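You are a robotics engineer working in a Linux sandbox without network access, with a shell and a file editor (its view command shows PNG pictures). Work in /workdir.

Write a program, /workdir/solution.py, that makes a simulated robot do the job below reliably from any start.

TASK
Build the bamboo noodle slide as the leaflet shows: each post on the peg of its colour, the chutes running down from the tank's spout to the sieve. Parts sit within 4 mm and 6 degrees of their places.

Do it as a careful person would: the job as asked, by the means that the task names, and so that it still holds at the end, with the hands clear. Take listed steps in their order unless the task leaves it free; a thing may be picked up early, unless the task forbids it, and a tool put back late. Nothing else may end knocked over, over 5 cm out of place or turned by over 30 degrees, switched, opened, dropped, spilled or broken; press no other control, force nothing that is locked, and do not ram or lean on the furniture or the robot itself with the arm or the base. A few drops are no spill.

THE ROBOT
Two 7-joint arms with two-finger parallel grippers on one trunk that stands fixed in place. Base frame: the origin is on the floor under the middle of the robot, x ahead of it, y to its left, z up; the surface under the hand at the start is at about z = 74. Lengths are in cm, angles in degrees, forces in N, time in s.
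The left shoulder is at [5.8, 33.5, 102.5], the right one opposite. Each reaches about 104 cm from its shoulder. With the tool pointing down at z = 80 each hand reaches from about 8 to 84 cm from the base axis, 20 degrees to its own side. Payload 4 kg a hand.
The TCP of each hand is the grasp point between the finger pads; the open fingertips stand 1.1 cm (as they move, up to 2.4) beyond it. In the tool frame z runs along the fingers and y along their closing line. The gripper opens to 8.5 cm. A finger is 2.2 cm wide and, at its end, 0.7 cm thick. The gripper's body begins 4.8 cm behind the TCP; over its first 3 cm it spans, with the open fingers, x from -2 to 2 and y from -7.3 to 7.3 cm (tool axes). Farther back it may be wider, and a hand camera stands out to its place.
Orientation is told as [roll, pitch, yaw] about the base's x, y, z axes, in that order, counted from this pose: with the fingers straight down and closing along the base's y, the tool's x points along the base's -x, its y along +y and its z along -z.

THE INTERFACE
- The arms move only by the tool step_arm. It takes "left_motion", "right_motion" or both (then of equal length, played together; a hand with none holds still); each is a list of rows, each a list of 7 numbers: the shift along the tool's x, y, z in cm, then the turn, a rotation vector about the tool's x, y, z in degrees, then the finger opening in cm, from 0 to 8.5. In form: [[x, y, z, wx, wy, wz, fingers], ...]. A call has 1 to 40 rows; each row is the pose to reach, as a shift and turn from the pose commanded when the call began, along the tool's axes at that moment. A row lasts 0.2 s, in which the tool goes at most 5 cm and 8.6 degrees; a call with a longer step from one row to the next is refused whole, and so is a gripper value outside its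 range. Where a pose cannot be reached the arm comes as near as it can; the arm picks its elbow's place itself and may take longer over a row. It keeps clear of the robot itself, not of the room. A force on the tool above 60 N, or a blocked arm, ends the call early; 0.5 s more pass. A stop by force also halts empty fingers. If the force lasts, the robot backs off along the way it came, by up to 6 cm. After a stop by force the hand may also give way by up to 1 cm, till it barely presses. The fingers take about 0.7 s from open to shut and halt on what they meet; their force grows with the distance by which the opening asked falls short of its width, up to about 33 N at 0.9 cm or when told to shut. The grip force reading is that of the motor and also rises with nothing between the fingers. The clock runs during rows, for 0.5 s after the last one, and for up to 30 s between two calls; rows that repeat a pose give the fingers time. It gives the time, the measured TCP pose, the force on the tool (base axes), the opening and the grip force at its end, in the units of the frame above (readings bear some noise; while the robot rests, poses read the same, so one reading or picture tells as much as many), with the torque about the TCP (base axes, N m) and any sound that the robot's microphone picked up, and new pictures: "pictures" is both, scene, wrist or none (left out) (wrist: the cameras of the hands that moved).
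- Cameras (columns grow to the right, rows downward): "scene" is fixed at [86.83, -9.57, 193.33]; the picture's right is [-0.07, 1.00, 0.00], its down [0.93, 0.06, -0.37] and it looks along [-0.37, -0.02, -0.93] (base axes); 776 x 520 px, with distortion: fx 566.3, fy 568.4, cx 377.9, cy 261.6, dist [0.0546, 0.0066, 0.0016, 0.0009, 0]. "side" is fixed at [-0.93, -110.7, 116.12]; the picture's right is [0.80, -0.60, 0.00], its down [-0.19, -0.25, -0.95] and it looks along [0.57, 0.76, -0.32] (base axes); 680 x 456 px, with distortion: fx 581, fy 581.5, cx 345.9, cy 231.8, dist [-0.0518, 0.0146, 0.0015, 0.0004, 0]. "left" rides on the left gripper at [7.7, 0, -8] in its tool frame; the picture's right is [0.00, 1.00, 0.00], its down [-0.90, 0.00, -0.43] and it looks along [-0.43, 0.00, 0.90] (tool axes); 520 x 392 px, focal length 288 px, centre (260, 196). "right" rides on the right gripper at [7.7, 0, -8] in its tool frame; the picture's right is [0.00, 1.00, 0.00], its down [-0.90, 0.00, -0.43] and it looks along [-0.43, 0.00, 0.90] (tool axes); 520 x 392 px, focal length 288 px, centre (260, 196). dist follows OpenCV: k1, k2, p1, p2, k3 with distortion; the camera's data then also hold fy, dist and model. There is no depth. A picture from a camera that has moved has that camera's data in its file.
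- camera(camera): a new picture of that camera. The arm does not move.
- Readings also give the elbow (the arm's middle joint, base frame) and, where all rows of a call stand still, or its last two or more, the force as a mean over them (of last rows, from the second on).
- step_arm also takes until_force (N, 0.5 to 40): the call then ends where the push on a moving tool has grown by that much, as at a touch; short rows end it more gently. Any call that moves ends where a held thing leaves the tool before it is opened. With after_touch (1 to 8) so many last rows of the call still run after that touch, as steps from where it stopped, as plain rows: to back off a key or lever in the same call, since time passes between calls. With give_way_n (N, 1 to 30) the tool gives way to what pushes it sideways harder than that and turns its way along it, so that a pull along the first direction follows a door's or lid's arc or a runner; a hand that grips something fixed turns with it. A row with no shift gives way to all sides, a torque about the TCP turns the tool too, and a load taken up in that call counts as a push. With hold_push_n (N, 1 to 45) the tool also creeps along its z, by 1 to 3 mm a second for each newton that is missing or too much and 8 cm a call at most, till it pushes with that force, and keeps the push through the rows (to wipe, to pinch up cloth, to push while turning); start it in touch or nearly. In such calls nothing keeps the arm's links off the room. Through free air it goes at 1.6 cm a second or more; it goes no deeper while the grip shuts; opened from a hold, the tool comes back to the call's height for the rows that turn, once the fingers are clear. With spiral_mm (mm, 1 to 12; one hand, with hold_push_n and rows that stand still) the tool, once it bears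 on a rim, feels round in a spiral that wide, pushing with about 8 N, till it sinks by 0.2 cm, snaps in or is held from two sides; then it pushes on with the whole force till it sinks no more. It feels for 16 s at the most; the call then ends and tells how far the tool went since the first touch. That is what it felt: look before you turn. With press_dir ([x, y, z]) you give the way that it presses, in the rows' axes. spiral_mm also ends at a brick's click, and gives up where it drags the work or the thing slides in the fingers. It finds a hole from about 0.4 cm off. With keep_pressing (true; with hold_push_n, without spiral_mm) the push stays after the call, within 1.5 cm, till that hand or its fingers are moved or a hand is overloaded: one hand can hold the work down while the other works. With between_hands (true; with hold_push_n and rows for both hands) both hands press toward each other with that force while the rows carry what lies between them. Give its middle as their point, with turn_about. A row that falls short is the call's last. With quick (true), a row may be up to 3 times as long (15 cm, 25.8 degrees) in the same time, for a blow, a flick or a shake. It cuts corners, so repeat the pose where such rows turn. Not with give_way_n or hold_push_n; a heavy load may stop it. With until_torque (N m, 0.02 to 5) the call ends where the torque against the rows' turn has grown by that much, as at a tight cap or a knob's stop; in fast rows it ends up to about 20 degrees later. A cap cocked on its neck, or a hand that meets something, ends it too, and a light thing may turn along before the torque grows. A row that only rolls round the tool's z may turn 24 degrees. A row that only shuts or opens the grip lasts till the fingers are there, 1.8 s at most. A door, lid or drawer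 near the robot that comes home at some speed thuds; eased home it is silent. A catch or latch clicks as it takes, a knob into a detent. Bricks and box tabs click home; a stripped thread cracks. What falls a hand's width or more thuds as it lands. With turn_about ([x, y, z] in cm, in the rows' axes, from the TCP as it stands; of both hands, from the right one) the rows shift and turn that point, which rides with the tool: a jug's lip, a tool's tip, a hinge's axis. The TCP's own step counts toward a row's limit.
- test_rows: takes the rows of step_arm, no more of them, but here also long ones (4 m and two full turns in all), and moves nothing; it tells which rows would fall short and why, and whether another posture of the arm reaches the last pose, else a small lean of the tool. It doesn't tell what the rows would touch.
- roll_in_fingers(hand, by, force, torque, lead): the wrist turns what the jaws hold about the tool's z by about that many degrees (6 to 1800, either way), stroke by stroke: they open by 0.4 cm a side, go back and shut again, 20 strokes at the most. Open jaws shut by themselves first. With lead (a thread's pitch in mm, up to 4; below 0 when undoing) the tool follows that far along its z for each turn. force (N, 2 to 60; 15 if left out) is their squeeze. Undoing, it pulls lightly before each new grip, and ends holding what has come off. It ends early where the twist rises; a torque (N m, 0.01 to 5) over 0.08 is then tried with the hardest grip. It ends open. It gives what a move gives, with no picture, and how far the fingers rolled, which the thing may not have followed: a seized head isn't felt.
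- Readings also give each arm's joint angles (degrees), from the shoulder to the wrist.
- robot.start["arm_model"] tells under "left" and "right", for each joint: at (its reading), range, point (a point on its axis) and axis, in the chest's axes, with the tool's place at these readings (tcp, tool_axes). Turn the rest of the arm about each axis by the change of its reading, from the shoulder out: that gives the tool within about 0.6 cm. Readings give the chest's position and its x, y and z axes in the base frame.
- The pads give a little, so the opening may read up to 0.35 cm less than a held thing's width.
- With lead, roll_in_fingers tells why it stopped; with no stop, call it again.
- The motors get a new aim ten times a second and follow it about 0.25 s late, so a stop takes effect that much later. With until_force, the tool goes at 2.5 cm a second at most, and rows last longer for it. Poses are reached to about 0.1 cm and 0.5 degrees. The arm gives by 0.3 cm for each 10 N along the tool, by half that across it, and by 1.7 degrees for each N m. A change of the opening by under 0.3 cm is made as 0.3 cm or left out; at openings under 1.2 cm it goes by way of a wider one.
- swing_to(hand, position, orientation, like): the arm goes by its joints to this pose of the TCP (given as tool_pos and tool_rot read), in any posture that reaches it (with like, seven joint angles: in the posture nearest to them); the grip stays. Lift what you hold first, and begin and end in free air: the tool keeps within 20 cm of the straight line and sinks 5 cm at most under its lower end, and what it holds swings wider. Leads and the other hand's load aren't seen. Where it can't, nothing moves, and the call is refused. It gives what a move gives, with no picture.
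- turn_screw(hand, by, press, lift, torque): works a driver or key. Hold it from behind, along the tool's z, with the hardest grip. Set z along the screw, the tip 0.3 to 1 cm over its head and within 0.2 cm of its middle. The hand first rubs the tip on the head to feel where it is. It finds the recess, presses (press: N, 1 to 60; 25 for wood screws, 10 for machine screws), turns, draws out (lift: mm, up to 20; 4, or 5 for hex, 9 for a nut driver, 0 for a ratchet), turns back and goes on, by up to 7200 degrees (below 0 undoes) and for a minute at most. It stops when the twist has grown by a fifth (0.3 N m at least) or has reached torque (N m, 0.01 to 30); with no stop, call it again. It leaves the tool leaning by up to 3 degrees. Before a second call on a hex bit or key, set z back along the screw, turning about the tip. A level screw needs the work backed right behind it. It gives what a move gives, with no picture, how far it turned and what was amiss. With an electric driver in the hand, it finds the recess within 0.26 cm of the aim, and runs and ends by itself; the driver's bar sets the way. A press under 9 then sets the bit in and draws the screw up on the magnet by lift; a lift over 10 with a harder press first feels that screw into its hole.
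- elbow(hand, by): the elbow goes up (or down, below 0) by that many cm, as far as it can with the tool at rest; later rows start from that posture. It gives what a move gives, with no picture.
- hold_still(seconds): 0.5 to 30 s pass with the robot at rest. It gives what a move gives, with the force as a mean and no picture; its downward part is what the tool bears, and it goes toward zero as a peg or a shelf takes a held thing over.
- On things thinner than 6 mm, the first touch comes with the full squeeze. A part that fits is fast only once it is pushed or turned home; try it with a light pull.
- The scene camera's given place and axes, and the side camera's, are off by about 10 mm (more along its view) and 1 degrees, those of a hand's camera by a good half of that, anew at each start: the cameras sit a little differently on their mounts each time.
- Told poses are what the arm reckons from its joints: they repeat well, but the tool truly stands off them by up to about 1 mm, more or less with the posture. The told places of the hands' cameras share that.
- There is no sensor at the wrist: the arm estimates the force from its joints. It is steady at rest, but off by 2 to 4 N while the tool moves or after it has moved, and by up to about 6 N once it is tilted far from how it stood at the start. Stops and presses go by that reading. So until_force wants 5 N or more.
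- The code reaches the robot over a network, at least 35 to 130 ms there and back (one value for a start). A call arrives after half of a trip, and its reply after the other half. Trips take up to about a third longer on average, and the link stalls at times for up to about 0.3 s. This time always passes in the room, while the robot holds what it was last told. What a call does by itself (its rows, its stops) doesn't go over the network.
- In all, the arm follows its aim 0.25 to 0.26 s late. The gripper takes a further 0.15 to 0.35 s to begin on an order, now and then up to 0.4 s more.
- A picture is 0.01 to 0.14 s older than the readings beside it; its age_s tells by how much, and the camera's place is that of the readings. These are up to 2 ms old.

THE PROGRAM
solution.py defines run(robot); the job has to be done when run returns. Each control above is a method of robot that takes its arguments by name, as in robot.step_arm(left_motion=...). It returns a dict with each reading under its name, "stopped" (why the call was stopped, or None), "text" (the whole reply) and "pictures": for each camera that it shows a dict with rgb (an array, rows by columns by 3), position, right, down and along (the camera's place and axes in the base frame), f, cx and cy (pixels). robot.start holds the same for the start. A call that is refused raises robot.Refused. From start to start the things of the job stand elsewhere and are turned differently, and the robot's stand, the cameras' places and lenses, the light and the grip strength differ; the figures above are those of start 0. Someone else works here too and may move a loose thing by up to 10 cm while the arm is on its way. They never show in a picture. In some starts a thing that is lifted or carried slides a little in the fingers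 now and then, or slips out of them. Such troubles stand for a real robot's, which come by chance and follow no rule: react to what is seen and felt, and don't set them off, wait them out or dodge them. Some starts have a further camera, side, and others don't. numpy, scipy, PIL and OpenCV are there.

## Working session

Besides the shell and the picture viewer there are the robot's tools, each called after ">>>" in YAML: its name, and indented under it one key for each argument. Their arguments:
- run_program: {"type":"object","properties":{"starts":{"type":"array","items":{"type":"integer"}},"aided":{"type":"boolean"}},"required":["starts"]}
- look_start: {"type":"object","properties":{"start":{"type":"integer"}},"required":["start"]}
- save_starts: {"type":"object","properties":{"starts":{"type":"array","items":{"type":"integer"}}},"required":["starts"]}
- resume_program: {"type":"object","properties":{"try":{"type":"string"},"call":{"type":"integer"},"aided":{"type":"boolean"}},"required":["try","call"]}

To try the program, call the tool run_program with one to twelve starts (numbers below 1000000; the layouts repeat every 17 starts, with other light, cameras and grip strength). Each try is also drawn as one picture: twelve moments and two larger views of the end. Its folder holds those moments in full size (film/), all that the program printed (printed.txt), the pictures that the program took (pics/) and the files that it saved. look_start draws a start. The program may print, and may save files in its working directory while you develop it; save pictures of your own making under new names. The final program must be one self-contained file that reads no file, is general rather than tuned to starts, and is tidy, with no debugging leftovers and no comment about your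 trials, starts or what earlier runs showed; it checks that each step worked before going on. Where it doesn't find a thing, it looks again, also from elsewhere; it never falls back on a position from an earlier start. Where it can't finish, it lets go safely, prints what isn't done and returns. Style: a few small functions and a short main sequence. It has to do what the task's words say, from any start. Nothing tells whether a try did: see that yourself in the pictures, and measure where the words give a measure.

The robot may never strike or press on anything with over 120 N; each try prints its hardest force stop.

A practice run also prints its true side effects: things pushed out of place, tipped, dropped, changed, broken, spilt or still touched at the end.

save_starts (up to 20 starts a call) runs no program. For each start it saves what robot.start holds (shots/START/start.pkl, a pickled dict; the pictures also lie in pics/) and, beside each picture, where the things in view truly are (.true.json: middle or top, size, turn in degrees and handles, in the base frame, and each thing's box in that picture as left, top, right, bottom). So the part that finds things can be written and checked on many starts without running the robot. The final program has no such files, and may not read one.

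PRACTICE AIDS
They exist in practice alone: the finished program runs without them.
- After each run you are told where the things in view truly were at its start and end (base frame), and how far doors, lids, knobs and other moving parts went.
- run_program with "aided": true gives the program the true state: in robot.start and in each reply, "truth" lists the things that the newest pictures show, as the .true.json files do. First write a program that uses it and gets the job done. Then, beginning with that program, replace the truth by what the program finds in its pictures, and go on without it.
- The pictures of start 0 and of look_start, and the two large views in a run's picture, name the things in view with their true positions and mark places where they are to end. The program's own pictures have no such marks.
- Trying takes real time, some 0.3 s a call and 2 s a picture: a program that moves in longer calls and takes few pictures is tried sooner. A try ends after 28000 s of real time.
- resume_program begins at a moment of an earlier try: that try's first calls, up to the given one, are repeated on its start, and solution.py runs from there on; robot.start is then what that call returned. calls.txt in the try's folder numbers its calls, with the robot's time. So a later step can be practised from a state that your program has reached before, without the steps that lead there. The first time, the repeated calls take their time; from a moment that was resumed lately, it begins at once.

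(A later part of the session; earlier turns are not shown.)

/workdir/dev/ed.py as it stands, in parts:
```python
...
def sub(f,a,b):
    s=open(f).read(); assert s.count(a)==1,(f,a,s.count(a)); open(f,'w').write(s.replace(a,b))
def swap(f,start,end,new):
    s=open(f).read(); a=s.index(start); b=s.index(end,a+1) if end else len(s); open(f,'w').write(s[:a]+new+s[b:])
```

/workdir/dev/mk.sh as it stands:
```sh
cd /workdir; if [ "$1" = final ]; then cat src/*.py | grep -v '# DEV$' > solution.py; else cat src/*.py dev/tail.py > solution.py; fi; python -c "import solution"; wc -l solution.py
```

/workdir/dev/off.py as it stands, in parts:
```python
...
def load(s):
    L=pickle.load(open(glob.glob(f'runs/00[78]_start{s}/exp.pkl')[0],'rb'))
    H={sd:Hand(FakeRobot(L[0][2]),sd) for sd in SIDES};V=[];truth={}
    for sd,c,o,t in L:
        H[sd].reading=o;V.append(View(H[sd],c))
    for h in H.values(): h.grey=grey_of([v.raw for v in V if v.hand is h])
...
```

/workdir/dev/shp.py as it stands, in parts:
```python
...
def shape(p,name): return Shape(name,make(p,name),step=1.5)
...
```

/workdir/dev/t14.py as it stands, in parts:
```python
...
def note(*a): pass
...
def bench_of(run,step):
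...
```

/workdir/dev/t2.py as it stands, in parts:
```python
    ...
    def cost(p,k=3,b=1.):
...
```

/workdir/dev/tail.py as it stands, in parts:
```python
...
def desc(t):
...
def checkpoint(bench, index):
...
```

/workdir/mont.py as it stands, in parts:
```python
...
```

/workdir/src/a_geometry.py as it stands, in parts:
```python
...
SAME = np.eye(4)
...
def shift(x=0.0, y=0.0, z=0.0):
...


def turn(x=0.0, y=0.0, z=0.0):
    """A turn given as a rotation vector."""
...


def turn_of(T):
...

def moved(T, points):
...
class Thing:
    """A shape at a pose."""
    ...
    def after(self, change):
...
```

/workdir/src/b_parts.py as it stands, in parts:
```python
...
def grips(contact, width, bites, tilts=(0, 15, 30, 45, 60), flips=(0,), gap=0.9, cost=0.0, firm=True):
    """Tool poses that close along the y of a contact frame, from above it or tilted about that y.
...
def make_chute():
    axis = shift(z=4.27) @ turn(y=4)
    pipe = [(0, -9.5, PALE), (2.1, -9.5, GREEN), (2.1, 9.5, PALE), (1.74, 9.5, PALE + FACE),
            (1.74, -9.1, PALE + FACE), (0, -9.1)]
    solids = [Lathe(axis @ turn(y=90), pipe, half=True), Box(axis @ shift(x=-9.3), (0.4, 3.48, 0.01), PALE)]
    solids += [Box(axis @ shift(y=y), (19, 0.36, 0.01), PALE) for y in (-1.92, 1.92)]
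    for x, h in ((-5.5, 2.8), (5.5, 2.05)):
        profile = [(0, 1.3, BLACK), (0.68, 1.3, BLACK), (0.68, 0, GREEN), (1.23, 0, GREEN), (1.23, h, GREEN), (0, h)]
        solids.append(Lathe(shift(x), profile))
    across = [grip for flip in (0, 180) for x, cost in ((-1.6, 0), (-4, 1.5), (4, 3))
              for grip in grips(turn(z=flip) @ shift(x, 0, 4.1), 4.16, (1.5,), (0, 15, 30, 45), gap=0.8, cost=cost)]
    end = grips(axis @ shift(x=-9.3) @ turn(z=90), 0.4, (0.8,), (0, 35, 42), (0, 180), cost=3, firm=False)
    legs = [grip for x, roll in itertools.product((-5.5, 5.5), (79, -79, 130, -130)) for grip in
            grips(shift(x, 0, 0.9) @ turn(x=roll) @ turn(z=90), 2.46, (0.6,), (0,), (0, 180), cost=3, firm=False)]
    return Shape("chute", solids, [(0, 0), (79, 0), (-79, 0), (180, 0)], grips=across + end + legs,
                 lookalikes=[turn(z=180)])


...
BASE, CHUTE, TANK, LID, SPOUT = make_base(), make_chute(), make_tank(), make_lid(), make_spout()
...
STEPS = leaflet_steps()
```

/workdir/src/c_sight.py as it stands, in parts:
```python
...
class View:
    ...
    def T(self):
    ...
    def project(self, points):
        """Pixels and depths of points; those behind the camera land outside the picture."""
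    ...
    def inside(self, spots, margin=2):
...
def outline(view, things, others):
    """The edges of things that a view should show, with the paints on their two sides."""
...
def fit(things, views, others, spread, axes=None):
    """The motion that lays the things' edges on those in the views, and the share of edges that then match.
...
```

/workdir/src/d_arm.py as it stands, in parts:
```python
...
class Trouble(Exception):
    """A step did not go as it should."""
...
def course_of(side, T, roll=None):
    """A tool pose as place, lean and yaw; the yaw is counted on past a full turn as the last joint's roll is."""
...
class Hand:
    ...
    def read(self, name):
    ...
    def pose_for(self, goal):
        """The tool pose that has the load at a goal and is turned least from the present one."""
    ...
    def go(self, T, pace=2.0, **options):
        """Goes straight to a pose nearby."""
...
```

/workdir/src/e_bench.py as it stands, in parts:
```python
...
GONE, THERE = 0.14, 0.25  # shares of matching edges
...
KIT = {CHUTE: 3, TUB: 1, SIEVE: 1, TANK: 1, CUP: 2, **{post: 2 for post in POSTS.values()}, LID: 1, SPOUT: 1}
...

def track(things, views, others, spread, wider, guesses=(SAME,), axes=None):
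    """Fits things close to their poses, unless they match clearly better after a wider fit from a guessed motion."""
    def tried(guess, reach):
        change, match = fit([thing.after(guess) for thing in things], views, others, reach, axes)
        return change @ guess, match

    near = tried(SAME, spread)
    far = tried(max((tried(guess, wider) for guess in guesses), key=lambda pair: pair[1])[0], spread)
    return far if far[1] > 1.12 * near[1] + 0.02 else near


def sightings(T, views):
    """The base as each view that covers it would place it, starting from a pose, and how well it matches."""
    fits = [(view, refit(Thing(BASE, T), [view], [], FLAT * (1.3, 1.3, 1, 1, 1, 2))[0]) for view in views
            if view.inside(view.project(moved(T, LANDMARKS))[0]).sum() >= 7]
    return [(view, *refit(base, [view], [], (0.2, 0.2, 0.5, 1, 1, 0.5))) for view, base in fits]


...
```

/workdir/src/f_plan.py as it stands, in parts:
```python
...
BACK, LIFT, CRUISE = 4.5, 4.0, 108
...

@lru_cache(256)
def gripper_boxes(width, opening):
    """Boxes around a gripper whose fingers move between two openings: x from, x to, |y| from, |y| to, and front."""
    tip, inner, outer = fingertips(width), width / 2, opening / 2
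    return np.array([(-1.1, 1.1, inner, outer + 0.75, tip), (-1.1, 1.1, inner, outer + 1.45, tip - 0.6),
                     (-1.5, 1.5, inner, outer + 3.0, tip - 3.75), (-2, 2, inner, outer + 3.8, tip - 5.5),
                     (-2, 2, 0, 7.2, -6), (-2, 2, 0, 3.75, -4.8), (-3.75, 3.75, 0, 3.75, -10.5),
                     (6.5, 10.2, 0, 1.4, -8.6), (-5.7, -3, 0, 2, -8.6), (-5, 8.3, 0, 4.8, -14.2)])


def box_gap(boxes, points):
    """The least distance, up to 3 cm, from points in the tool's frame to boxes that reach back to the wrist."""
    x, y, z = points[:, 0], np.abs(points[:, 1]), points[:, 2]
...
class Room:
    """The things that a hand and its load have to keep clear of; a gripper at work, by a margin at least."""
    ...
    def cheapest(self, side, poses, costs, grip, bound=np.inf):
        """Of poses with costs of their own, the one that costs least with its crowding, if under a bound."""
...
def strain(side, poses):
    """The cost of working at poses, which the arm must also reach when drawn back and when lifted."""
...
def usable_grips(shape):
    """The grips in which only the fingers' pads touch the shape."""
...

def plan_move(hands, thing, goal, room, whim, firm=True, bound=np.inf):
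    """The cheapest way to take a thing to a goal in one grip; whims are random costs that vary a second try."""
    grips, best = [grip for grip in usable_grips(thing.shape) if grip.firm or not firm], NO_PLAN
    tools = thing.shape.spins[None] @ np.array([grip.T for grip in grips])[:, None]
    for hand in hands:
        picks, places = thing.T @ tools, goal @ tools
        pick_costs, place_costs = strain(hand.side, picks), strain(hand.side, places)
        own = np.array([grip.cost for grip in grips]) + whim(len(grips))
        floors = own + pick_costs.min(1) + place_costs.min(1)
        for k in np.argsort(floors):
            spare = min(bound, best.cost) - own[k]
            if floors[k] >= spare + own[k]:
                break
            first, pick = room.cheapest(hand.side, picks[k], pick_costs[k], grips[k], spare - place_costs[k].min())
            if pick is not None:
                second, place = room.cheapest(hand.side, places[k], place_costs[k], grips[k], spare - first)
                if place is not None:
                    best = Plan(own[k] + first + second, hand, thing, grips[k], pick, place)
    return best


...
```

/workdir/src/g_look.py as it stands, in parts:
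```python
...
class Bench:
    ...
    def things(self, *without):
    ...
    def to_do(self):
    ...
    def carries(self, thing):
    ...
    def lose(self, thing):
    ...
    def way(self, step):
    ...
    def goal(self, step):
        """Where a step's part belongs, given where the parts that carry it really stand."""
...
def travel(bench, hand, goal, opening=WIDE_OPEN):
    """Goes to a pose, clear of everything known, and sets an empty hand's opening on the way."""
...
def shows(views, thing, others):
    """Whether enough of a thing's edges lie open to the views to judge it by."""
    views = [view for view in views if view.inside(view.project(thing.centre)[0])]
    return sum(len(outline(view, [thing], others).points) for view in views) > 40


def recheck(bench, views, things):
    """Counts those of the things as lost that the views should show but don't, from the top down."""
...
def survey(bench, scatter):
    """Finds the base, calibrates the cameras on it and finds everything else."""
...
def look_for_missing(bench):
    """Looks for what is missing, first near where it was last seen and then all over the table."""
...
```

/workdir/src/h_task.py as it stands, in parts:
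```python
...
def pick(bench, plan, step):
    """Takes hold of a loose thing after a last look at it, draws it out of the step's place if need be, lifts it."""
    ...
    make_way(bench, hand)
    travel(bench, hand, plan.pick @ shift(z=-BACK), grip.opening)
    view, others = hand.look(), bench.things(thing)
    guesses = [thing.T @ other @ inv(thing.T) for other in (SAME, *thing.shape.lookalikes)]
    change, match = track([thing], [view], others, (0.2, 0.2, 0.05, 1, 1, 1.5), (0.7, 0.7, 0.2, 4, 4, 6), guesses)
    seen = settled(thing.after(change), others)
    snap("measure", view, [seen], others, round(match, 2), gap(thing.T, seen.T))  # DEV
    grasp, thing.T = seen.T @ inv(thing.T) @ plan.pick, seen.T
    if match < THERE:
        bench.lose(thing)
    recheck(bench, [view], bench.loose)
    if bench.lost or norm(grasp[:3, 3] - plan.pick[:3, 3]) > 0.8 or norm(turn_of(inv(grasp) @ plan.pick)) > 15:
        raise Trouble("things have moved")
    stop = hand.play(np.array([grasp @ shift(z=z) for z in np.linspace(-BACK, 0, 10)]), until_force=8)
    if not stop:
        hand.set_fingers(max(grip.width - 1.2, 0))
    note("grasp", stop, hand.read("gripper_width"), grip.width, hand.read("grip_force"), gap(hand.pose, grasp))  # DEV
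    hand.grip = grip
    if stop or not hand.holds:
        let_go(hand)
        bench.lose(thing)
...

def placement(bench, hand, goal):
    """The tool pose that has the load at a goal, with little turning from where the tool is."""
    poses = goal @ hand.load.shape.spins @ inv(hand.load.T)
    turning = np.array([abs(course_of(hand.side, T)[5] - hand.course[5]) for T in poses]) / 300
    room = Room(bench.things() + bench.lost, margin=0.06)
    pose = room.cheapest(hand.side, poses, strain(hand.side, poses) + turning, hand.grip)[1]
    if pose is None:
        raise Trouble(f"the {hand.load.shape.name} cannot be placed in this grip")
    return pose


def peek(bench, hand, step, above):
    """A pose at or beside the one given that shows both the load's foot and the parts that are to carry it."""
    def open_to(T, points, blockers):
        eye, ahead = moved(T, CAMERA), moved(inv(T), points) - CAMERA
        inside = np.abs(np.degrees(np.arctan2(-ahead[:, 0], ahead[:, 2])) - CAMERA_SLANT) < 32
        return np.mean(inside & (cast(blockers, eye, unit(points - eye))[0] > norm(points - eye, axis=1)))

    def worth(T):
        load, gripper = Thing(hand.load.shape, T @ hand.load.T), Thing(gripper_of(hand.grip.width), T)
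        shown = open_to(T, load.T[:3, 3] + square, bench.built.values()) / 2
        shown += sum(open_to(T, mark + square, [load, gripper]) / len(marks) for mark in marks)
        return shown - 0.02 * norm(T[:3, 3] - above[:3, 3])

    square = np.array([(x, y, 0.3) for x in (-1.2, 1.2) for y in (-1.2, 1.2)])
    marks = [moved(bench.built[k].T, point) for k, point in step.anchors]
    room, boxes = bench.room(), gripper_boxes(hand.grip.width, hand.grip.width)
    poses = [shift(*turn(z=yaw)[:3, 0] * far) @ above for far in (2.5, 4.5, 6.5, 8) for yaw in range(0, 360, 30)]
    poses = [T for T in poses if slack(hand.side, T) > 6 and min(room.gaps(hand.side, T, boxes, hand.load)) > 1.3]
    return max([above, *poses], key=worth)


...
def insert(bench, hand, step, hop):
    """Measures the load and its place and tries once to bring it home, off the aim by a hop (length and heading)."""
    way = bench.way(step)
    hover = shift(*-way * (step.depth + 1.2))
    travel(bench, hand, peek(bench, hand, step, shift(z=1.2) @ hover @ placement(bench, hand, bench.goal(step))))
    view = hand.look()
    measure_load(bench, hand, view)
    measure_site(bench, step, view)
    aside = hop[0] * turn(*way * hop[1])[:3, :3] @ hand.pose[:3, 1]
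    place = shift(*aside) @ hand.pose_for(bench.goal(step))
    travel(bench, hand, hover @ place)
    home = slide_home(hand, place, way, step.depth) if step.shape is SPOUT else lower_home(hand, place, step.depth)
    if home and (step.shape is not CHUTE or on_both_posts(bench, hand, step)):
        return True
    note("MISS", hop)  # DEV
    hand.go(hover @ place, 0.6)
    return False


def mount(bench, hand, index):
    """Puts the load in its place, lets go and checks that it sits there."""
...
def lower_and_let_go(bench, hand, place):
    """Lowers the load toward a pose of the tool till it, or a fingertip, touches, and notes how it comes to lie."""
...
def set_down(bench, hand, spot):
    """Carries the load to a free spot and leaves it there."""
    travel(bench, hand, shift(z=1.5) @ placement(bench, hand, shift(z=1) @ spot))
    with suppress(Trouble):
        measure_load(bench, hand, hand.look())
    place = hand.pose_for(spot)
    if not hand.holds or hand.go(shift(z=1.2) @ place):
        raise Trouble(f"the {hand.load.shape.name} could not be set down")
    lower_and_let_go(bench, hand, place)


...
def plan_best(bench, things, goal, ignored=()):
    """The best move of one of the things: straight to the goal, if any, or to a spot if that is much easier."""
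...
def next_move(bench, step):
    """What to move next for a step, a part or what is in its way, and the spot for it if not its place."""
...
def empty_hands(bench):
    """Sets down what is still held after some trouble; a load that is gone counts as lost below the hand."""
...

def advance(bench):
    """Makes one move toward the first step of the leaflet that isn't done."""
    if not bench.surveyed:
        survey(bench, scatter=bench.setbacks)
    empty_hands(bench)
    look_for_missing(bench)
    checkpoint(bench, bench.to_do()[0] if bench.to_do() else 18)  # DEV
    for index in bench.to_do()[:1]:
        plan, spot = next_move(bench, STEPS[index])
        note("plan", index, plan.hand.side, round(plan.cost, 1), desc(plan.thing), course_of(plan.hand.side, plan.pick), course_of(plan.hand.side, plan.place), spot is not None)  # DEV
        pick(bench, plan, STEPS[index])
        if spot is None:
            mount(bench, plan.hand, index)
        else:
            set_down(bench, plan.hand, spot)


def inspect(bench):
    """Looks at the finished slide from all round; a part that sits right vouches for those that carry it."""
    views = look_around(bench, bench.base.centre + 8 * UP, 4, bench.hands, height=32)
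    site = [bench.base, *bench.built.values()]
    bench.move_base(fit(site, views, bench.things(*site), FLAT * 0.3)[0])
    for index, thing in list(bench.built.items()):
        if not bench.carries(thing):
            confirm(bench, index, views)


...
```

```bash
cd /workdir && cat > dev/t25.py <<'E'
import pickle,numpy as np
from collections import Counter
D=sum((pickle.load(open(f'/tmp/load{k}.pkl','rb')) for k in (1,2)),[])
print(len(D))
def ev(name,score,k,c,verbose=False):
    bad=Counter();n=Counter()
    for run,i,sh,case,near,wide,far in D:
        j=max(range(len(wide)),key=lambda j:score(wide[j]));f=far[j]
        best=f if score(f)>k*score(near)+c else near
        key='slip' if case==2 else 'none';n[key]+=1
        if best[2]>0.3 or best[3]>5:
            bad[key]+=1
            if best[2]>1.5: bad[key+'big']+=1
            if verbose: print('  ',run,i,sh,case,np.round(near,2),np.round(f,2),'best avail',np.round(min(far,key=lambda x:x[2]),2))
    print(name,dict(bad),dict(n))
ev('old',lambda x:x[0],1.12,.02)
for p in (.25,.5,.75,1):
  for b in (0,.08):
    for k in (1.1,1.2,1.3): ev(f'p{p} b{b} k{k}',lambda x:(x[0]-b)*x[1]**p,k,0)
ev('col',lambda x:(x[0]-.08)*x[1]**.5*x[4],1.2,0)
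ev('v',lambda x:(x[0]-.08)*x[1]**.5,1.2,0,True)
E
python dev/t25.py
```

```text
1029
old {'slip': 28, 'none': 4, 'nonebig': 1, 'slipbig': 3} {'none': 686, 'slip': 343}
p0.25 b0 k1.1 {'slip': 25, 'none': 6, 'slipbig': 1} {'none': 686, 'slip': 343}
p0.25 b0 k1.2 {'slip': 28, 'none': 5, 'slipbig': 1} {'none': 686, 'slip': 343}
p0.25 b0 k1.3 {'slip': 37, 'none': 4, 'slipbig': 1} {'none': 686, 'slip': 343}
p0.25 b0.08 k1.1 {'slip': 24, 'none': 6, 'slipbig': 2} {'none': 686, 'slip': 343}
p0.25 b0.08 k1.2 {'slip': 27, 'none': 6, 'slipbig': 1} {'none': 686, 'slip': 343}
p0.25 b0.08 k1.3 {'slip': 33, 'none': 5, 'slipbig': 1} {'none': 686, 'slip': 343}
p0.5 b0 k1.1 {'slip': 26, 'none': 6, 'slipbig': 2} {'none': 686, 'slip': 343}
p0.5 b0 k1.2 {'slip': 29, 'none': 6, 'slipbig': 1} {'none': 686, 'slip': 343}
p0.5 b0 k1.3 {'slip': 37, 'none': 4, 'slipbig': 2} {'none': 686, 'slip': 343}
p0.5 b0.08 k1.1 {'slip': 25, 'none': 6, 'slipbig': 1} {'none': 686, 'slip': 343}
p0.5 b0.08 k1.2 {'slip': 27, 'none': 6, 'slipbig': 1} {'none': 686, 'slip': 343}
p0.5 b0.08 k1.3 {'slip': 34, 'none': 6, 'slipbig': 1} {'none': 686, 'slip': 343}
p0.75 b0 k1.1 {'slip': 29, 'none': 8, 'slipbig': 2} {'none': 686, 'slip': 343}
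p0.75 b0 k1.2 {'slip': 33, 'none': 6, 'slipbig': 1} {'none': 686, 'slip': 343}
p0.75 b0 k1.3 {'slip': 39, 'none': 5, 'slipbig': 2} {'none': 686, 'slip': 343}
p0.75 b0.08 k1.1 {'slip': 27, 'none': 8, 'slipbig': 1} {'none': 686, 'slip': 343}
p0.75 b0.08 k1.2 {'slip': 29, 'none': 6, 'slipbig': 1} {'none': 686, 'slip': 343}
p0.75 b0.08 k1.3 {'slip': 35, 'none': 6, 'slipbig': 1} {'none': 686, 'slip': 343}
p1 b0 k1.1 {'slip': 30, 'none': 9, 'nonebig': 1, 'slipbig': 2} {'none': 686, 'slip': 343}
p1 b0 k1.2 {'slip': 34, 'none': 6, 'slipbig': 2} {'none': 686, 'slip': 343}
p1 b0 k1.3 {'slip': 40, 'none': 6, 'slipbig': 2} {'none': 686, 'slip': 343}
p1 b0.08 k1.1 {'slip': 29, 'none': 9, 'nonebig': 1, 'slipbig': 1} {'none': 686, 'slip': 343}
p1 b0.08 k1.2 {'slip': 30, 'none': 6, 'slipbig': 1} {'none': 686, 'slip': 343}
p1 b0.08 k1.3 {'slip': 36, 'none': 6, 'slipbig': 1} {'none': 686, 'slip': 343}
col {'slip': 24, 'none': 5, 'slipbig': 2} {'none': 686, 'slip': 343}
   026_start32 49 chute 2 [3.00e-01 9.08e+02 5.30e-01 6.98e+00 7.40e-01] [4.300e-01 1.085e+03 6.100e-01 6.510e+00 7.400e-01] best avail [4.300e-01 1.085e+03 6.100e-01 6.510e+00 7.400e-01]
   026_start32 67 blue post 0 [2.60e-01 2.79e+02 3.10e-01 1.75e+00 6.10e-01] [2.60e-01 2.84e+02 3.70e-01 1.65e+00 6.10e-01] best avail [2.70e-01 2.84e+02 3.50e-01 1.70e+00 6.10e-01]
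   026_start32 67 blue post 1 [2.60e-01 2.82e+02 3.20e-01 1.77e+00 6.10e-01] [2.60e-01 2.86e+02 3.60e-01 1.65e+00 6.10e-01] best avail [2.60e-01 2.86e+02 3.60e-01 1.71e+00 6.10e-01]
   026_start32 67 blue post 2 [2.50e-01 2.86e+02 5.40e-01 1.19e+00 6.00e-01] [2.60e-01 2.83e+02 3.70e-01 1.62e+00 6.10e-01] best avail [2.60e-01 2.83e+02 3.60e-01 1.66e+00 6.10e-01]
   026_start32 77 white post 0 [2.00e-01 2.18e+02 2.00e-02 4.00e-02 5.20e-01] [2.30e-01 2.59e+02 1.10e+00 3.99e+00 4.60e-01] best avail [1.90e-01 2.56e+02 1.08e+00 3.94e+00 4.70e-01]
   026_start32 77 white post 1 [2.00e-01 2.13e+02 1.00e-02 4.00e-02 5.20e-01] [2.30e-01 2.58e+02 1.10e+00 3.96e+00 4.70e-01] best avail [1.80e-01 2.54e+02 1.07e+00 4.20e+00 4.80e-01]
   026_start32 77 white post 2 [1.40e-01 1.68e+02 2.57e+00 9.65e+00 7.80e-01] [1.80e-01 2.40e+02 5.80e-01 2.15e+00 4.70e-01] best avail [1.80e-01 2.40e+02 5.80e-01 2.15e+00 4.70e-01]
   026_start32 91 chute 2 [2.80e-01 6.71e+02 7.80e-01 7.77e+00 7.80e-01] [5.20e-01 5.78e+02 5.10e-01 3.18e+00 7.70e-01] best avail [5.00e-01 6.13e+02 2.00e-02 2.10e-01 7.80e-01]
   026_start32 142 spout 2 [8.000e-02 9.600e+01 1.150e+00 1.539e+01 4.500e-01] [ 0.47 83.    0.58  1.51  0.91] best avail [ 0.47 83.    0.58  1.51  0.91]
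   026_start29 31 yellow post 2 [1.500e-01 2.370e+02 2.600e+00 2.272e+01 5.500e-01] [  0.52 254.     0.34   2.37   0.69] best avail [  0.52 254.     0.34   2.37   0.69]
   025_start21 10 cup 2 [1.50e-01 5.93e+02 6.60e-01 7.70e-01 3.30e-01] [2.80e-01 5.70e+02 4.20e-01 1.05e+00 2.70e-01] best avail [2.80e-01 5.70e+02 4.20e-01 1.05e+00 2.70e-01]
   025_start21 66 blue post 0 [  0.33 255.     0.31   0.44   0.73] [  0.34 257.     0.44   0.71   0.74] best avail [  0.32 257.     0.43   0.76   0.74]
   025_start21 66 blue post 2 [9.00e-02 3.21e+02 8.70e-01 4.96e+00 4.80e-01] [  0.34 257.     0.44   0.68   0.72] best avail [  0.34 257.     0.44   0.68   0.72]
   023_start17 81 spout 2 [  0.25 158.     0.64  15.55   0.6 ] [  0.56 146.     2.14  28.55   0.83] best avail [6.40e-01 1.23e+02 4.00e-02 3.90e-01 7.80e-01]
   023_start18 83 white post 2 [  0.27 253.     0.94   3.62   0.5 ] [3.00e-01 2.14e+02 2.00e-02 4.00e-02 6.10e-01] best avail [3.10e-01 2.14e+02 1.00e-02 3.00e-02 6.10e-01]
   026_start33 43 chute 2 [2.500e-01 1.098e+03 3.600e-01 5.790e+00 7.000e-01] [4.000e-01 1.102e+03 7.400e-01 2.800e-01 7.100e-01] best avail [3.100e-01 1.206e+03 6.000e-01 6.680e+00 7.000e-01]
   026_start33 69 white post 2 [7.000e-02 3.280e+02 3.170e+00 1.359e+01 3.400e-01] [1.70e-01 2.60e+02 1.23e+00 1.10e+00 5.30e-01] best avail [1.90e-01 2.16e+02 1.20e-01 2.00e-01 6.60e-01]
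   026_start30 48 chute 2 [4.20e-01 5.41e+02 1.10e+00 6.41e+00 6.20e-01] [4.6e-01 6.0e+02 4.0e-02 5.8e-01 6.3e-01] best avail [4.6e-01 6.0e+02 4.0e-02 5.5e-01 6.3e-01]
   026_start30 55 blue post 2 [  0.29 254.     0.43   0.54   0.66] [3.20e-01 2.55e+02 7.00e-02 1.30e-01 7.00e-01] best avail [3.20e-01 2.54e+02 7.00e-02 1.10e-01 6.80e-01]
   026_start30 59 white post 2 [1.300e-01 3.980e+02 3.180e+00 1.231e+01 4.100e-01] [1.80e-01 3.42e+02 7.30e-01 2.55e+00 5.20e-01] best avail [1.80e-01 3.42e+02 7.30e-01 2.55e+00 5.20e-01]
   026_start30 75 chute 0 [4.90e-01 9.14e+02 4.20e-01 3.08e+00 6.90e-01] [5.10e-01 9.13e+02 1.10e-01 1.54e+00 6.70e-01] best avail [5.10e-01 9.15e+02 9.00e-02 1.35e+00 6.70e-01]
   026_start31 43 chute 2 [3.60e-01 7.64e+02 9.20e-01 4.89e+00 7.70e-01] [7.20e-01 7.98e+02 5.00e-01 7.28e+00 7.70e-01] best avail [6.90e-01 7.93e+02 2.00e-02 2.20e-01 7.70e-01]
   026_start31 47 chute 2 [1.400e-01 8.500e+02 1.330e+00 1.999e+01 7.400e-01] [7.20e-01 7.98e+02 4.30e-01 6.25e+00 7.70e-01] best avail [7.20e-01 7.97e+02 4.10e-01 6.00e+00 7.80e-01]
   026_start31 51 chute 2 [2.800e-01 8.240e+02 9.200e-01 1.378e+01 7.200e-01] [7.20e-01 7.97e+02 4.20e-01 6.04e+00 7.80e-01] best avail [5.00e-01 7.50e+02 4.00e-01 7.09e+00 7.60e-01]
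   026_start31 55 chute 2 [1.500e-01 8.080e+02 1.530e+00 2.121e+01 7.000e-01] [7.20e-01 7.95e+02 4.40e-01 6.42e+00 7.70e-01] best avail [7.10e-01 7.92e+02 1.00e-02 3.00e-01 7.70e-01]
   025_start24 106 spout 2 [ 0.48 89.    0.4   1.19  0.92] [5.2e-01 8.8e+01 1.0e-02 5.0e-02 9.3e-01] best avail [5.2e-01 8.8e+01 1.0e-02 5.0e-02 9.3e-01]
   025_start25 59 white post 2 [1.20e-01 2.64e+02 1.32e+00 5.99e+00 4.70e-01] [  0.22 216.     1.05   3.84   0.54] best avail [  0.18 178.     0.76   1.48   0.57]
   025_start26 38 chute 2 [1.300e-01 8.300e+02 1.690e+00 1.992e+01 7.300e-01] [3.80e-01 1.37e+03 4.80e-01 4.80e+00 7.50e-01] best avail [3.80e-01 1.37e+03 4.80e-01 4.80e+00 7.50e-01]
   025_start26 42 chute 2 [1.300e-01 1.349e+03 2.080e+00 2.167e+01 7.400e-01] [3.200e-01 1.364e+03 4.900e-01 4.360e+00 7.400e-01] best avail [3.200e-01 1.364e+03 4.900e-01 4.360e+00 7.400e-01]
   025_start27 6 cup 2 [1.200e-01 3.490e+02 1.900e+00 2.407e+01 5.100e-01] [3.50e-01 4.92e+02 3.20e-01 1.99e+00 4.20e-01] best avail [3.60e-01 5.21e+02 2.00e-02 2.80e-01 4.00e-01]
   025_start27 42 chute 2 [4.900e-01 8.070e+02 1.440e+00 1.353e+01 7.000e-01] [5.20e-01 8.68e+02 3.10e-01 2.39e+00 7.00e-01] best avail [5.20e-01 8.70e+02 2.90e-01 2.27e+00 7.00e-01]
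   025_start27 46 chute 2 [1.800e-01 1.192e+03 1.380e+00 1.301e+01 6.700e-01] [5.20e-01 8.76e+02 3.90e-01 3.23e+00 7.10e-01] best avail [5.60e-01 8.72e+02 1.00e-02 2.10e-01 7.00e-01]
   025_start27 78 lid 2 [1.900e-01 2.630e+02 1.640e+00 2.071e+01 5.700e-01] [  0.38 208.     0.32  13.57   0.6 ] best avail [3.70e-01 2.14e+02 4.00e-02 1.98e+00 5.90e-01]
v {'slip': 27, 'none': 6, 'slipbig': 1} {'none': 686, 'slip': 343}
```

```bash
cd /workdir && export OMP_NUM_THREADS=1 OPENBLAS_NUM_THREADS=1; cat dev/ed.py; cat dev/res.py; cat > dev/t26.py <<'E'
exec(open('dev/off.py').read())
for sh in KIT:
    U=usable_grips(sh);g=np.array([box_gap(gripper_boxes(x.opening-0.1,x.opening)[:2],moved(inv(x.T),sh.skin)) for x in U])
    print(sh.name,len(sh.grips),len(U),'gap<0.1:',(g<0.1).sum(),'<0.2',(g<0.2).sum(),'<0.3',(g<0.3).sum())
    for x,q in zip(U,g):
        if q<0.25 and sh is not TANK: print('    ',round(q,2),x.T[:3,3].round(2),x.T[:3,2].round(2),x.width,round(x.opening,2),round(x.cost,1),x.firm)
E
python dev/t26.py
```

```text
A,B,C,D,E,F,G,H=['src/'+n for n in 'a_geometry.py b_parts.py c_sight.py d_arm.py e_bench.py f_plan.py g_look.py h_task.py'.split()]
def sub(f,a,b):
    s=open(f).read(); assert s.count(a)==1,(f,a,s.count(a)); open(f,'w').write(s.replace(a,b))
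def swap(f,start,end,new):
    s=open(f).read(); a=s.index(start); b=s.index(end,a+1) if end else len(s); open(f,'w').write(s[:a]+new+s[b:])
"""python dev/res.py RUN STEP [LAST] : builds a solution.py that resumes at a step; prints the call number"""
import sys,pickle,glob,os,base64
os.system('sh dev/mk.sh')
d=pickle.load(open(glob.glob(f'runs/{sys.argv[1]}*/states.pkl')[0],'rb'))[int(sys.argv[2])]
open('solution.py','a').write(f"\nimport base64\nRESUME=(pickle.loads(base64.b64decode({base64.b64encode(pickle.dumps(d))!r})),{','.join(sys.argv[2:])})\n")
if os.path.exists('dev/extra.py'): open('solution.py','a').write(open('dev/extra.py').read())
print('call',d['call'])
chute 136 130 gap<0.1: 16 <0.2 24 <0.3 32
     0.19 [-9.19 -1.1   6.13] [-0.05  0.67 -0.74] 0.4 2.2 5.8 False
     0.19 [-9.19 -1.1   6.13] [-0.05  0.67 -0.74] 0.4 1.3 7.3 False
     0.19 [-9.19 -1.1   6.13] [-0.05  0.67 -0.74] 0.4 2.2 5.8 False
     0.19 [-9.19 -1.1   6.13] [-0.05  0.67 -0.74] 0.4 1.3 7.3 False
     0.19 [-9.19  1.1   6.13] [-0.05 -0.67 -0.74] 0.4 2.2 5.8 False
     0.19 [-9.19  1.1   6.13] [-0.05 -0.67 -0.74] 0.4 1.3 7.3 False
     0.19 [-9.19  1.1   6.13] [-0.05 -0.67 -0.74] 0.4 2.2 5.8 False
     0.19 [-9.19  1.1   6.13] [-0.05 -0.67 -0.74] 0.4 1.3 7.3 False
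     0.0 [ 5.5  -1.78  1.25] [ 0.    0.98 -0.19] 2.46 4.26 3.0 False
     0.0 [ 5.5  -1.78  1.25] [ 0.    0.98 -0.19] 2.46 3.36 4.5 False
     0.0 [ 5.5  -1.78  1.25] [-0.    0.98 -0.19] 2.46 4.26 3.0 False
     0.0 [ 5.5  -1.78  1.25] [-0.    0.98 -0.19] 2.46 3.36 4.5 False
     0.0 [5.5  1.78 1.25] [ 0.   -0.98 -0.19] 2.46 4.26 3.0 False
     0.0 [5.5  1.78 1.25] [ 0.   -0.98 -0.19] 2.46 3.36 4.5 False
     0.0 [5.5  1.78 1.25] [-0.   -0.98 -0.19] 2.46 4.26 3.0 False
     0.0 [5.5  1.78 1.25] [-0.   -0.98 -0.19] 2.46 3.36 4.5 False
     0.0 [ 5.5  -1.39 -0.27] [0.   0.77 0.64] 2.46 4.26 3.0 False
     0.0 [ 5.5  -1.39 -0.27] [0.   0.77 0.64] 2.46 3.36 4.5 False
     0.0 [ 5.5  -1.39 -0.27] [-0.    0.77  0.64] 2.46 4.26 3.0 False
     0.0 [ 5.5  -1.39 -0.27] [-0.    0.77  0.64] 2.46 3.36 4.5 False
     0.0 [ 5.5   1.39 -0.27] [ 0.   -0.77  0.64] 2.46 4.26 3.0 False
     0.0 [ 5.5   1.39 -0.27] [ 0.   -0.77  0.64] 2.46 3.36 4.5 False
     0.0 [ 5.5   1.39 -0.27] [-0.   -0.77  0.64] 2.46 4.26 3.0 False
     0.0 [ 5.5   1.39 -0.27] [-0.   -0.77  0.64] 2.46 3.36 4.5 False
tub 20 20 gap<0.1: 0 <0.2 0 <0.3 4
     0.21 [-0.53  4.62  4.01] [ 0.5  -0.07 -0.86] 0.93 1.83 2.9 True
     0.21 [-0.53  4.62  4.01] [ 0.5  -0.07 -0.86] 0.93 1.83 2.9 True
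     0.21 [0.53 4.62 4.01] [-0.5  -0.07 -0.86] 0.93 1.83 2.9 True
     0.21 [0.53 4.62 4.01] [-0.5  -0.07 -0.86] 0.93 1.83 2.9 True
sieve 12 12 gap<0.1: 6 <0.2 6 <0.3 6
     0.02 [-0.59  4.28  5.  ] [ 0.26  0.   -0.97] 1.05 1.75 1.9 True
     0.02 [-0.59  4.28  5.  ] [ 0.26  0.   -0.97] 1.05 1.75 1.9 True
     0.1 [-0.    4.28  5.08] [ 0.  0. -1.] 1.05 1.75 1.5 True
     0.1 [0.   4.28 5.08] [-0.  0. -1.] 1.05 1.75 1.5 True
     0.02 [0.59 4.28 5.  ] [-0.26  0.   -0.97] 1.05 1.75 1.9 True
     0.02 [0.59 4.28 5.  ] [-0.26  0.   -0.97] 1.05 1.75 1.9 True
tank 864 776 gap<0.1: 52 <0.2 56 <0.3 56
cup 56 56 gap<0.1: 6 <0.2 8 <0.3 12
     0.12 [-0.32  2.75  5.29] [ 0.26 -0.12 -0.96] 0.35 1.55 4.4 True
     0.0 [-0.32  2.75  5.29] [ 0.26 -0.12 -0.96] 0.35 0.95 5.9 True
     0.12 [-0.32  2.75  5.29] [ 0.26 -0.12 -0.96] 0.35 1.55 4.4 True
     0.0 [-0.32  2.75  5.29] [ 0.26 -0.12 -0.96] 0.35 0.95 5.9 True
     0.24 [-0.    2.75  5.33] [ 0.   -0.12 -0.99] 0.35 1.55 4.0 True
     0.01 [-0.    2.75  5.33] [ 0.   -0.12 -0.99] 0.35 0.95 5.5 True
     0.24 [0.   2.75 5.33] [-0.   -0.12 -0.99] 0.35 1.55 4.0 True
     0.01 [0.   2.75 5.33] [-0.   -0.12 -0.99] 0.35 0.95 5.5 True
     0.2 [0.32 2.75 5.29] [-0.26 -0.12 -0.96] 0.35 1.55 4.4 True
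     0.0 [0.32 2.75 5.29] [-0.26 -0.12 -0.96] 0.35 0.95 5.9 True
     0.2 [0.32 2.75 5.29] [-0.26 -0.12 -0.96] 0.35 1.55 4.4 True
     0.0 [0.32 2.75 5.29] [-0.26 -0.12 -0.96] 0.35 0.95 5.9 True
white post 360 356 gap<0.1: 0 <0.2 0 <0.3 0
blue post 300 300 gap<0.1: 0 <0.2 0 <0.3 0
yellow post 204 204 gap<0.1: 0 <0.2 0 <0.3 0
red post 120 120 gap<0.1: 0 <0.2 0 <0.3 0
lid 64 64 gap<0.1: 4 <0.2 8 <0.3 12
     0.04 [-0.9   0.    3.65] [ 0.5   0.   -0.87] 1.78 3.58 1.4 True
     0.01 [-0.9   0.    3.65] [ 0.5   0.   -0.87] 1.78 2.68 2.9 True
     0.2 [-0.46  0.    3.83] [ 0.26  0.   -0.97] 1.78 3.58 0.4 True
     0.13 [-0.46  0.    3.83] [ 0.26  0.   -0.97] 1.78 2.68 1.9 True
     0.2 [0.46 0.   3.83] [-0.26  0.   -0.97] 1.78 3.58 0.4 True
     0.13 [0.46 0.   3.83] [-0.26  0.   -0.97] 1.78 2.68 1.9 True
     0.0 [0.9  0.   3.65] [-0.5   0.   -0.87] 1.78 3.58 1.4 True
     0.0 [0.9  0.   3.65] [-0.5   0.   -0.87] 1.78 2.68 2.9 True
     0.22 [-1.07  0.    3.96] [ 0.5   0.   -0.87] 1.78 2.68 3.9 True
     0.23 [1.07 0.   3.96] [-0.5   0.   -0.87] 1.78 2.68 3.9 True
spout 20 20 gap<0.1: 0 <0.2 0 <0.3 0
```

```bash
cd /workdir && export OMP_NUM_THREADS=1 OPENBLAS_NUM_THREADS=1; cat > dev/t27.py <<'E'
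exec(open('dev/off.py').read())
for x in (-5.5,5.5):
  for roll in (79,105,130):
    print(x,roll,[(z,round(float(min(box_gap(gripper_boxes(g.opening-0.1,g.opening)[:2],moved(inv(g.T),CHUTE.skin)) for g in grips(shift(x,0,z)@turn(x=roll)@turn(z=90),2.46,(0.6,),(0,))[:1])),2)) for z in (0,.2,.4,.6,.9)])
E
python dev/t27.py
```

```text
-5.5 79 [(0, 0.87), (0.2, 0.87), (0.4, 0.75), (0.6, 0.55), (0.9, 0.26)]
-5.5 105 [(0, 0.87), (0.2, 0.87), (0.4, 0.78), (0.6, 0.59), (0.9, 0.3)]
-5.5 130 [(0, 0.87), (0.2, 0.87), (0.4, 0.85), (0.6, 0.66), (0.9, 0.38)]
5.5 79 [(0, 0.38), (0.2, 0.19), (0.4, 0.0), (0.6, 0.0), (0.9, 0.0)]
5.5 105 [(0, 0.43), (0.2, 0.24), (0.4, 0.07), (0.6, 0.0), (0.9, 0.0)]
5.5 130 [(0, 0.51), (0.2, 0.33), (0.4, 0.19), (0.6, 0.06), (0.9, 0.0)]
```

```bash
cd /workdir && export OMP_NUM_THREADS=1 OPENBLAS_NUM_THREADS=1; cp -r src /tmp/src_026 && python - <<'E'
exec(open('dev/ed.py').read())
sub(B, """    legs = [grip for x, roll in itertools.product((-5.5, 5.5), (79, -79, 130, -130)) for grip in
            grips(shift(x, 0, 0.9) @ turn(x=roll) @ turn(z=90), 2.46, (0.6,), (0,), (0, 180), cost=3, firm=False)]""",
"""    legs = [grip for (x, z), roll in itertools.product(((-5.5, 0.8), (5.5, 0.1)), (79, -79, 130, -130)) for grip in
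            grips(shift(x, 0, z) @ turn(x=roll) @ turn(z=90), 2.46, (0.6,), (0,), (0, 180), cost=3, firm=False)]""")
swap(F, "@lru_cache\ndef usable_grips", "def plan_move", '''@lru_cache
def usable_grips(shape):
    """The grips in which the open fingers pass the shape, and only their pads come to touch it."""
    def usable(grip):
        skin = moved(inv(grip.T), shape.skin)
        return (box_gap(gripper_boxes(grip.opening, grip.opening)[:2], skin) > 0
                and box_gap(gripper_boxes(grip.width + 0.5, grip.width)[2:], skin) > 0.25)

    return list(filter(usable, shape.grips))


''')
swap(E, "def track(", "def sightings", '''def edge_count(things, views, others):
    """How many of the things' edge points the views should show."""
    return sum(len(outline(view, things, others).points) for view in views)


def track(things, views, others, spread, wider, guesses=(SAME,), axes=None):
    """Fits things close to their poses, unless they match clearly better after a wider fit from a guessed motion."""
    def tried(guess, reach):
        change, match = fit([thing.after(guess) for thing in things], views, others, reach, axes)
        return change @ guess, match

    def support(pair):
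        return pair[1] * edge_count([thing.after(pair[0]) for thing in things], views, others) ** 0.25

    near = tried(SAME, spread)
    far = tried(max((tried(guess, wider) for guess in guesses), key=support)[0], spread)
    return far if support(far) > 1.12 * support(near) + 0.06 else near


''')
sub(G, """    views = [view for view in views if view.inside(view.project(thing.centre)[0])]
    return sum(len(outline(view, [thing], others).points) for view in views) > 40""",
"""    return edge_count([thing], [view for view in views if view.inside(view.project(thing.centre)[0])], others) > 40""")
sub(H, """    if match < THERE:
        bench.lose(thing)
    recheck(bench, [view], bench.loose)
    if bench.lost or norm(grasp[:3, 3] - plan.pick[:3, 3]) > 0.8 or norm(turn_of(inv(grasp) @ plan.pick)) > 15:
""", """    shifted = norm(grasp[:3, 3] - plan.pick[:3, 3]) > 0.8 or norm(turn_of(inv(grasp) @ plan.pick)) > 15
    if match < (THERE if shifted else GONE):
        bench.lose(thing)
    recheck(bench, [view], bench.loose)
    if bench.lost or shifted:
""")
swap(H, "def placement(", "def peek", '''def placement(bench, hand, goal, per_degree=0.003):
    """A tool pose that has the load at a goal and the gripper clear of things; turning there has its cost."""
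    poses = goal @ hand.load.shape.spins @ inv(hand.load.T)
    turning = np.array([norm((course_of(hand.side, T) - hand.course)[3:]) for T in poses])
    room = Room(bench.things() + bench.lost, margin=0.06)
    pose = room.cheapest(hand.side, poses, strain(hand.side, poses) + per_degree * turning, hand.grip)[1]
    if pose is None:
        raise Trouble(f"the {hand.load.shape.name} cannot be placed in this grip")
    return pose


''')
sub(H, "place = shift(*aside) @ hand.pose_for(bench.goal(step))", "place = shift(*aside) @ placement(bench, hand, bench.goal(step), per_degree=1)")
sub(H, """    place = hand.pose_for(spot)
    if not hand.holds or hand.go(shift(z=1.2) @ place):
        raise Trouble(f"the {hand.load.shape.name} could not be set down")
    lower_and_let_go(bench, hand, place)
""", """    if not hand.holds:
        raise Trouble(f"the {hand.load.shape.name} has slipped out")
    above = placement(bench, hand, shift(z=1) @ spot, per_degree=1)
    travel(bench, hand, above)
    lower_and_let_go(bench, hand, shift(z=-1) @ above)
""")
swap(H, "def advance(", "def inspect", '''def covering(bench, index):
    """The step whose part has to come off first for an earlier step's part to go in or out, if there is one."""
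    step = STEPS[index]
    skin = moved(bench.goal(step), step.shape.skin)
    swept = cKDTree(np.vstack([skin - far * bench.way(step) for far in np.arange(0.5, LIFT + 0.5, 0.5)]))
    for later in sorted(bench.built, reverse=True):
        if later > index and swept.query(bench.built[later].skin)[0].min() < 0.3:
            return covering(bench, later) or later
    return None


def advance(bench):
    """Makes one move toward the first step of the leaflet that isn't done."""
    if not bench.surveyed:
        survey(bench, scatter=bench.setbacks)
    empty_hands(bench)
    look_for_missing(bench)
    checkpoint(bench, bench.to_do()[0] if bench.to_do() else 18)  # DEV
    for index in bench.to_do()[:1]:
        cover = covering(bench, index)
        plan, spot = plan_best(bench, [bench.built[cover]], None) if cover else next_move(bench, STEPS[index])
        if not plan.hand:
            raise Trouble(f"the {STEPS[cover].shape.name} is in the way and cannot be taken off")
        note("plan", index, plan.hand.side, round(plan.cost, 1), desc(plan.thing), course_of(plan.hand.side, plan.pick), course_of(plan.hand.side, plan.place), spot is not None)  # DEV
        pick(bench, plan, STEPS[cover or index])
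        if spot is None:
            mount(bench, plan.hand, index)
        else:
            set_down(bench, plan.hand, spot)


''')
E
cat > dev/t28.py <<'E'
exec(open('dev/t14.py').read().split("if __name__")[0])
for sh in KIT: print(sh.name,len(sh.grips),len(usable_grips(sh)))
run=sys.argv[1]
print(pickle.load(open(glob.glob(f'runs/{run}*/states.pkl')[0],'rb')).keys())
for idx in range(17):
    b=bench_of(run,17);b.built[17]=Thing(SPOUT,b.goal(STEPS[17]));b.loose=[]
    if b.carries(b.built[idx]) and idx not in (3,): 
        continue
    del b.built[idx];seq=[]
    while (c:=covering(b,idx)):
        t0=time.time();plan,spot=plan_best(b,[b.built[c]],None)
        seq.append((c,round(plan.cost,1),round(time.time()-t0)))
        t=b.built.pop(c)
        if plan.hand: b.loose.append(Thing(t.shape,plan.place@inv(plan.pick)@t.T))
    print(idx,STEPS[idx].shape.name,seq,flush=True)
E
python dev/t28.py 026_start28; grep -n "pose_for" src/*.py
```

```text
chute 136 130
tub 20 20
sieve 12 12
tank 864 724
cup 56 54
white post 360 356
blue post 300 300
yellow post 204 204
red post 120 120
lid 64 62
spout 20 20
dict_keys([0, 1, 2, 3, 4, 5, 6, 7, 8, 9, 10, 11, 12, 13, 14, 15, 16, 17])
1 cup []
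2 cup []
3 sieve [(17, np.float64(1.7), 2), (16, np.float64(3.8), 1), (15, np.float64(3.4), 4), (14, np.float64(1.8), 3), (9, np.float64(1.6), 3), (8, np.float64(3.7), 4)]
8 chute [(17, np.float64(1.7), 2), (16, np.float64(3.8), 1), (15, np.float64(3.4), 4), (14, np.float64(1.8), 3), (9, np.float64(1.6), 3)]
9 chute [(17, np.float64(1.7), 1), (16, np.float64(3.8), 1), (15, np.float64(3.4), 3), (14, np.float64(1.8), 3)]
14 chute [(17, np.float64(1.7), 1), (16, np.float64(3.8), 1), (15, np.float64(3.4), 3)]
16 lid []
src/d_arm.py:104:    def pose_for(self, goal):
src/h_task.py:189:    bench.built[index] = Thing(step.shape, hand.pose_for(bench.goal(step)) @ hand.load.T)
```

```bash
cd /workdir && export OMP_NUM_THREADS=1 OPENBLAS_NUM_THREADS=1; sh dev/mk.sh; (timeout 550 python dev/t17.py 71 14 8 9 14 > /tmp/o1.txt 2>&1 &  timeout 550 python dev/t17.py 72 14 8 9 14 > /tmp/o2.txt 2>&1; wait); cat /tmp/o1.txt /tmp/o2.txt
```

```text
1937 solution.py
ok start13 8 1 chute        [ 60.  -40.4  76.7] yaw 136 tilt 79 chur9/0>0(8s) chur5/44>35(3s) chur0/0>0(0s)
ok start8 8 1 chute        [ 48.4 -47.3  76.7] yaw -27 tilt 79 chur7/44>35(4s) chur1/15>15(0s)
ok start7 8 3 chute        [ 53.  -36.   77.3] yaw -13 tilt 180 chur12/50>51(9s) chur7/44>35(4s) chur0/0>0(0s)
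ok start5 8 2 chute        [ 51.4 -51.6  76.7] yaw 160 tilt 79 chur6/44>35(4s) chur0/0>0(0s)
ok start1 9 0 chute        [ 54.8 -53.7  77.3] yaw -148 tilt 0 chur0/0>0(0s)
ok start8 8 0 chute        [ 51.4 -55.4  77.3] yaw -4 tilt 0 chur1/15>15(0s)
ok start6 8 1 chute        [ 55.5 -47.   76.7] yaw 11 tilt 79 chur7/44>35(3s) chur1/15>15(0s)
ok start13 8 1 chute        [ 62.7 -35.8  76.7] yaw 26 tilt 79 chur8/37>42(3s) chur0/0>0(0s)
ok start9 14 1 chute        [ 46.9 -45.2  76.7] yaw -1 tilt 79 chur5/44>35(3s) chur0/0>0(0s)
ok start10 8 2 chute        [ 54.  -49.2  76.7] yaw 57 tilt 79 chur11/0>0(14s) chur5/44>35(4s) chur0/0>0(0s)
ok start8 14 0 chute        [ 46.7 -51.5  77.3] yaw -77 tilt 0 chur0/0>0(0s)
ok start7 9 1 chute        [ 43.6 -39.7  76.7] yaw -5 tilt 79 chur7/44>35(4s) chur0/0>0(0s)
ok start1 9 1 chute        [ 60.4 -53.7  76.7] yaw 43 tilt 79 chur10/0>0(7s) chur6/44>35(3s) chur0/15>15(0s)
ok start10 9 1 chute        [ 46.5 -44.1  76.7] yaw 157 tilt 79 chur10/0>0(10s) chur5/44>35(5s) chur0/0>0(0s)
ok start13 14 2 chute        [ 53.7 -50.8  76.7] yaw -154 tilt 79 chur10/0>0(10s) chur5/44>35(3s) chur0/0>0(0s)
ok start1 14 0 chute        [ 56.9 -48.1  77.3] yaw 148 tilt 0 chur0/0>0(0s)
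ok start9 14 0 chute        [ 49.2 -51.5  77.3] yaw 141 tilt 0 chur0/0>0(0s)
ok start6 8 0 chute        [ 54.8 -50.7  77.3] yaw 168 tilt 0 chur1/0>0(0s)
ok start6 9 0 chute        [ 53.5 -50.2  77.3] yaw 120 tilt 0 chur0/0>0(0s)
ok start8 14 2 chute        [ 50.1 -51.6  76.7] yaw 180 tilt 79 chur6/44>35(4s) chur0/0>0(0s)
ok start7 8 3 chute        [ 50.4 -41.1  77.3] yaw 34 tilt 180 chur18/50>51(8s) chur7/44>35(4s) chur0/0>0(0s)
ok start9 8 2 chute        [ 56.4 -56.3  76.7] yaw 96 tilt 79 chur6/44>35(4s) chur1/15>15(0s)
ok start11 14 2 chute        [ 52.3 -47.1  76.7] yaw 178 tilt 79 chur6/44>35(3s) chur0/0>0(0s)
BAD start8 14 1 chute        [ 50.6 -54.2  76.7] yaw 70 tilt 79 FAIL 15s
ok start8 14 2 chute        [ 48.3 -55.4  76.7] yaw 1 tilt 79 chur10/37>42(3s) chur0/0>0(0s)
ok start10 9 0 chute        [ 52.5 -50.   77.3] yaw -87 tilt 0 chur0/0>0(0s)
ok start6 14 3 chute        [ 52.  -55.2  77.3] yaw 151 tilt 180 chur9/50>51(6s) chur5/44>35(3s) chur0/0>0(0s)
ok start10 14 0 chute        [ 40.3 -50.4  77.3] yaw 124 tilt 0 chur2/15>15(0s)
```

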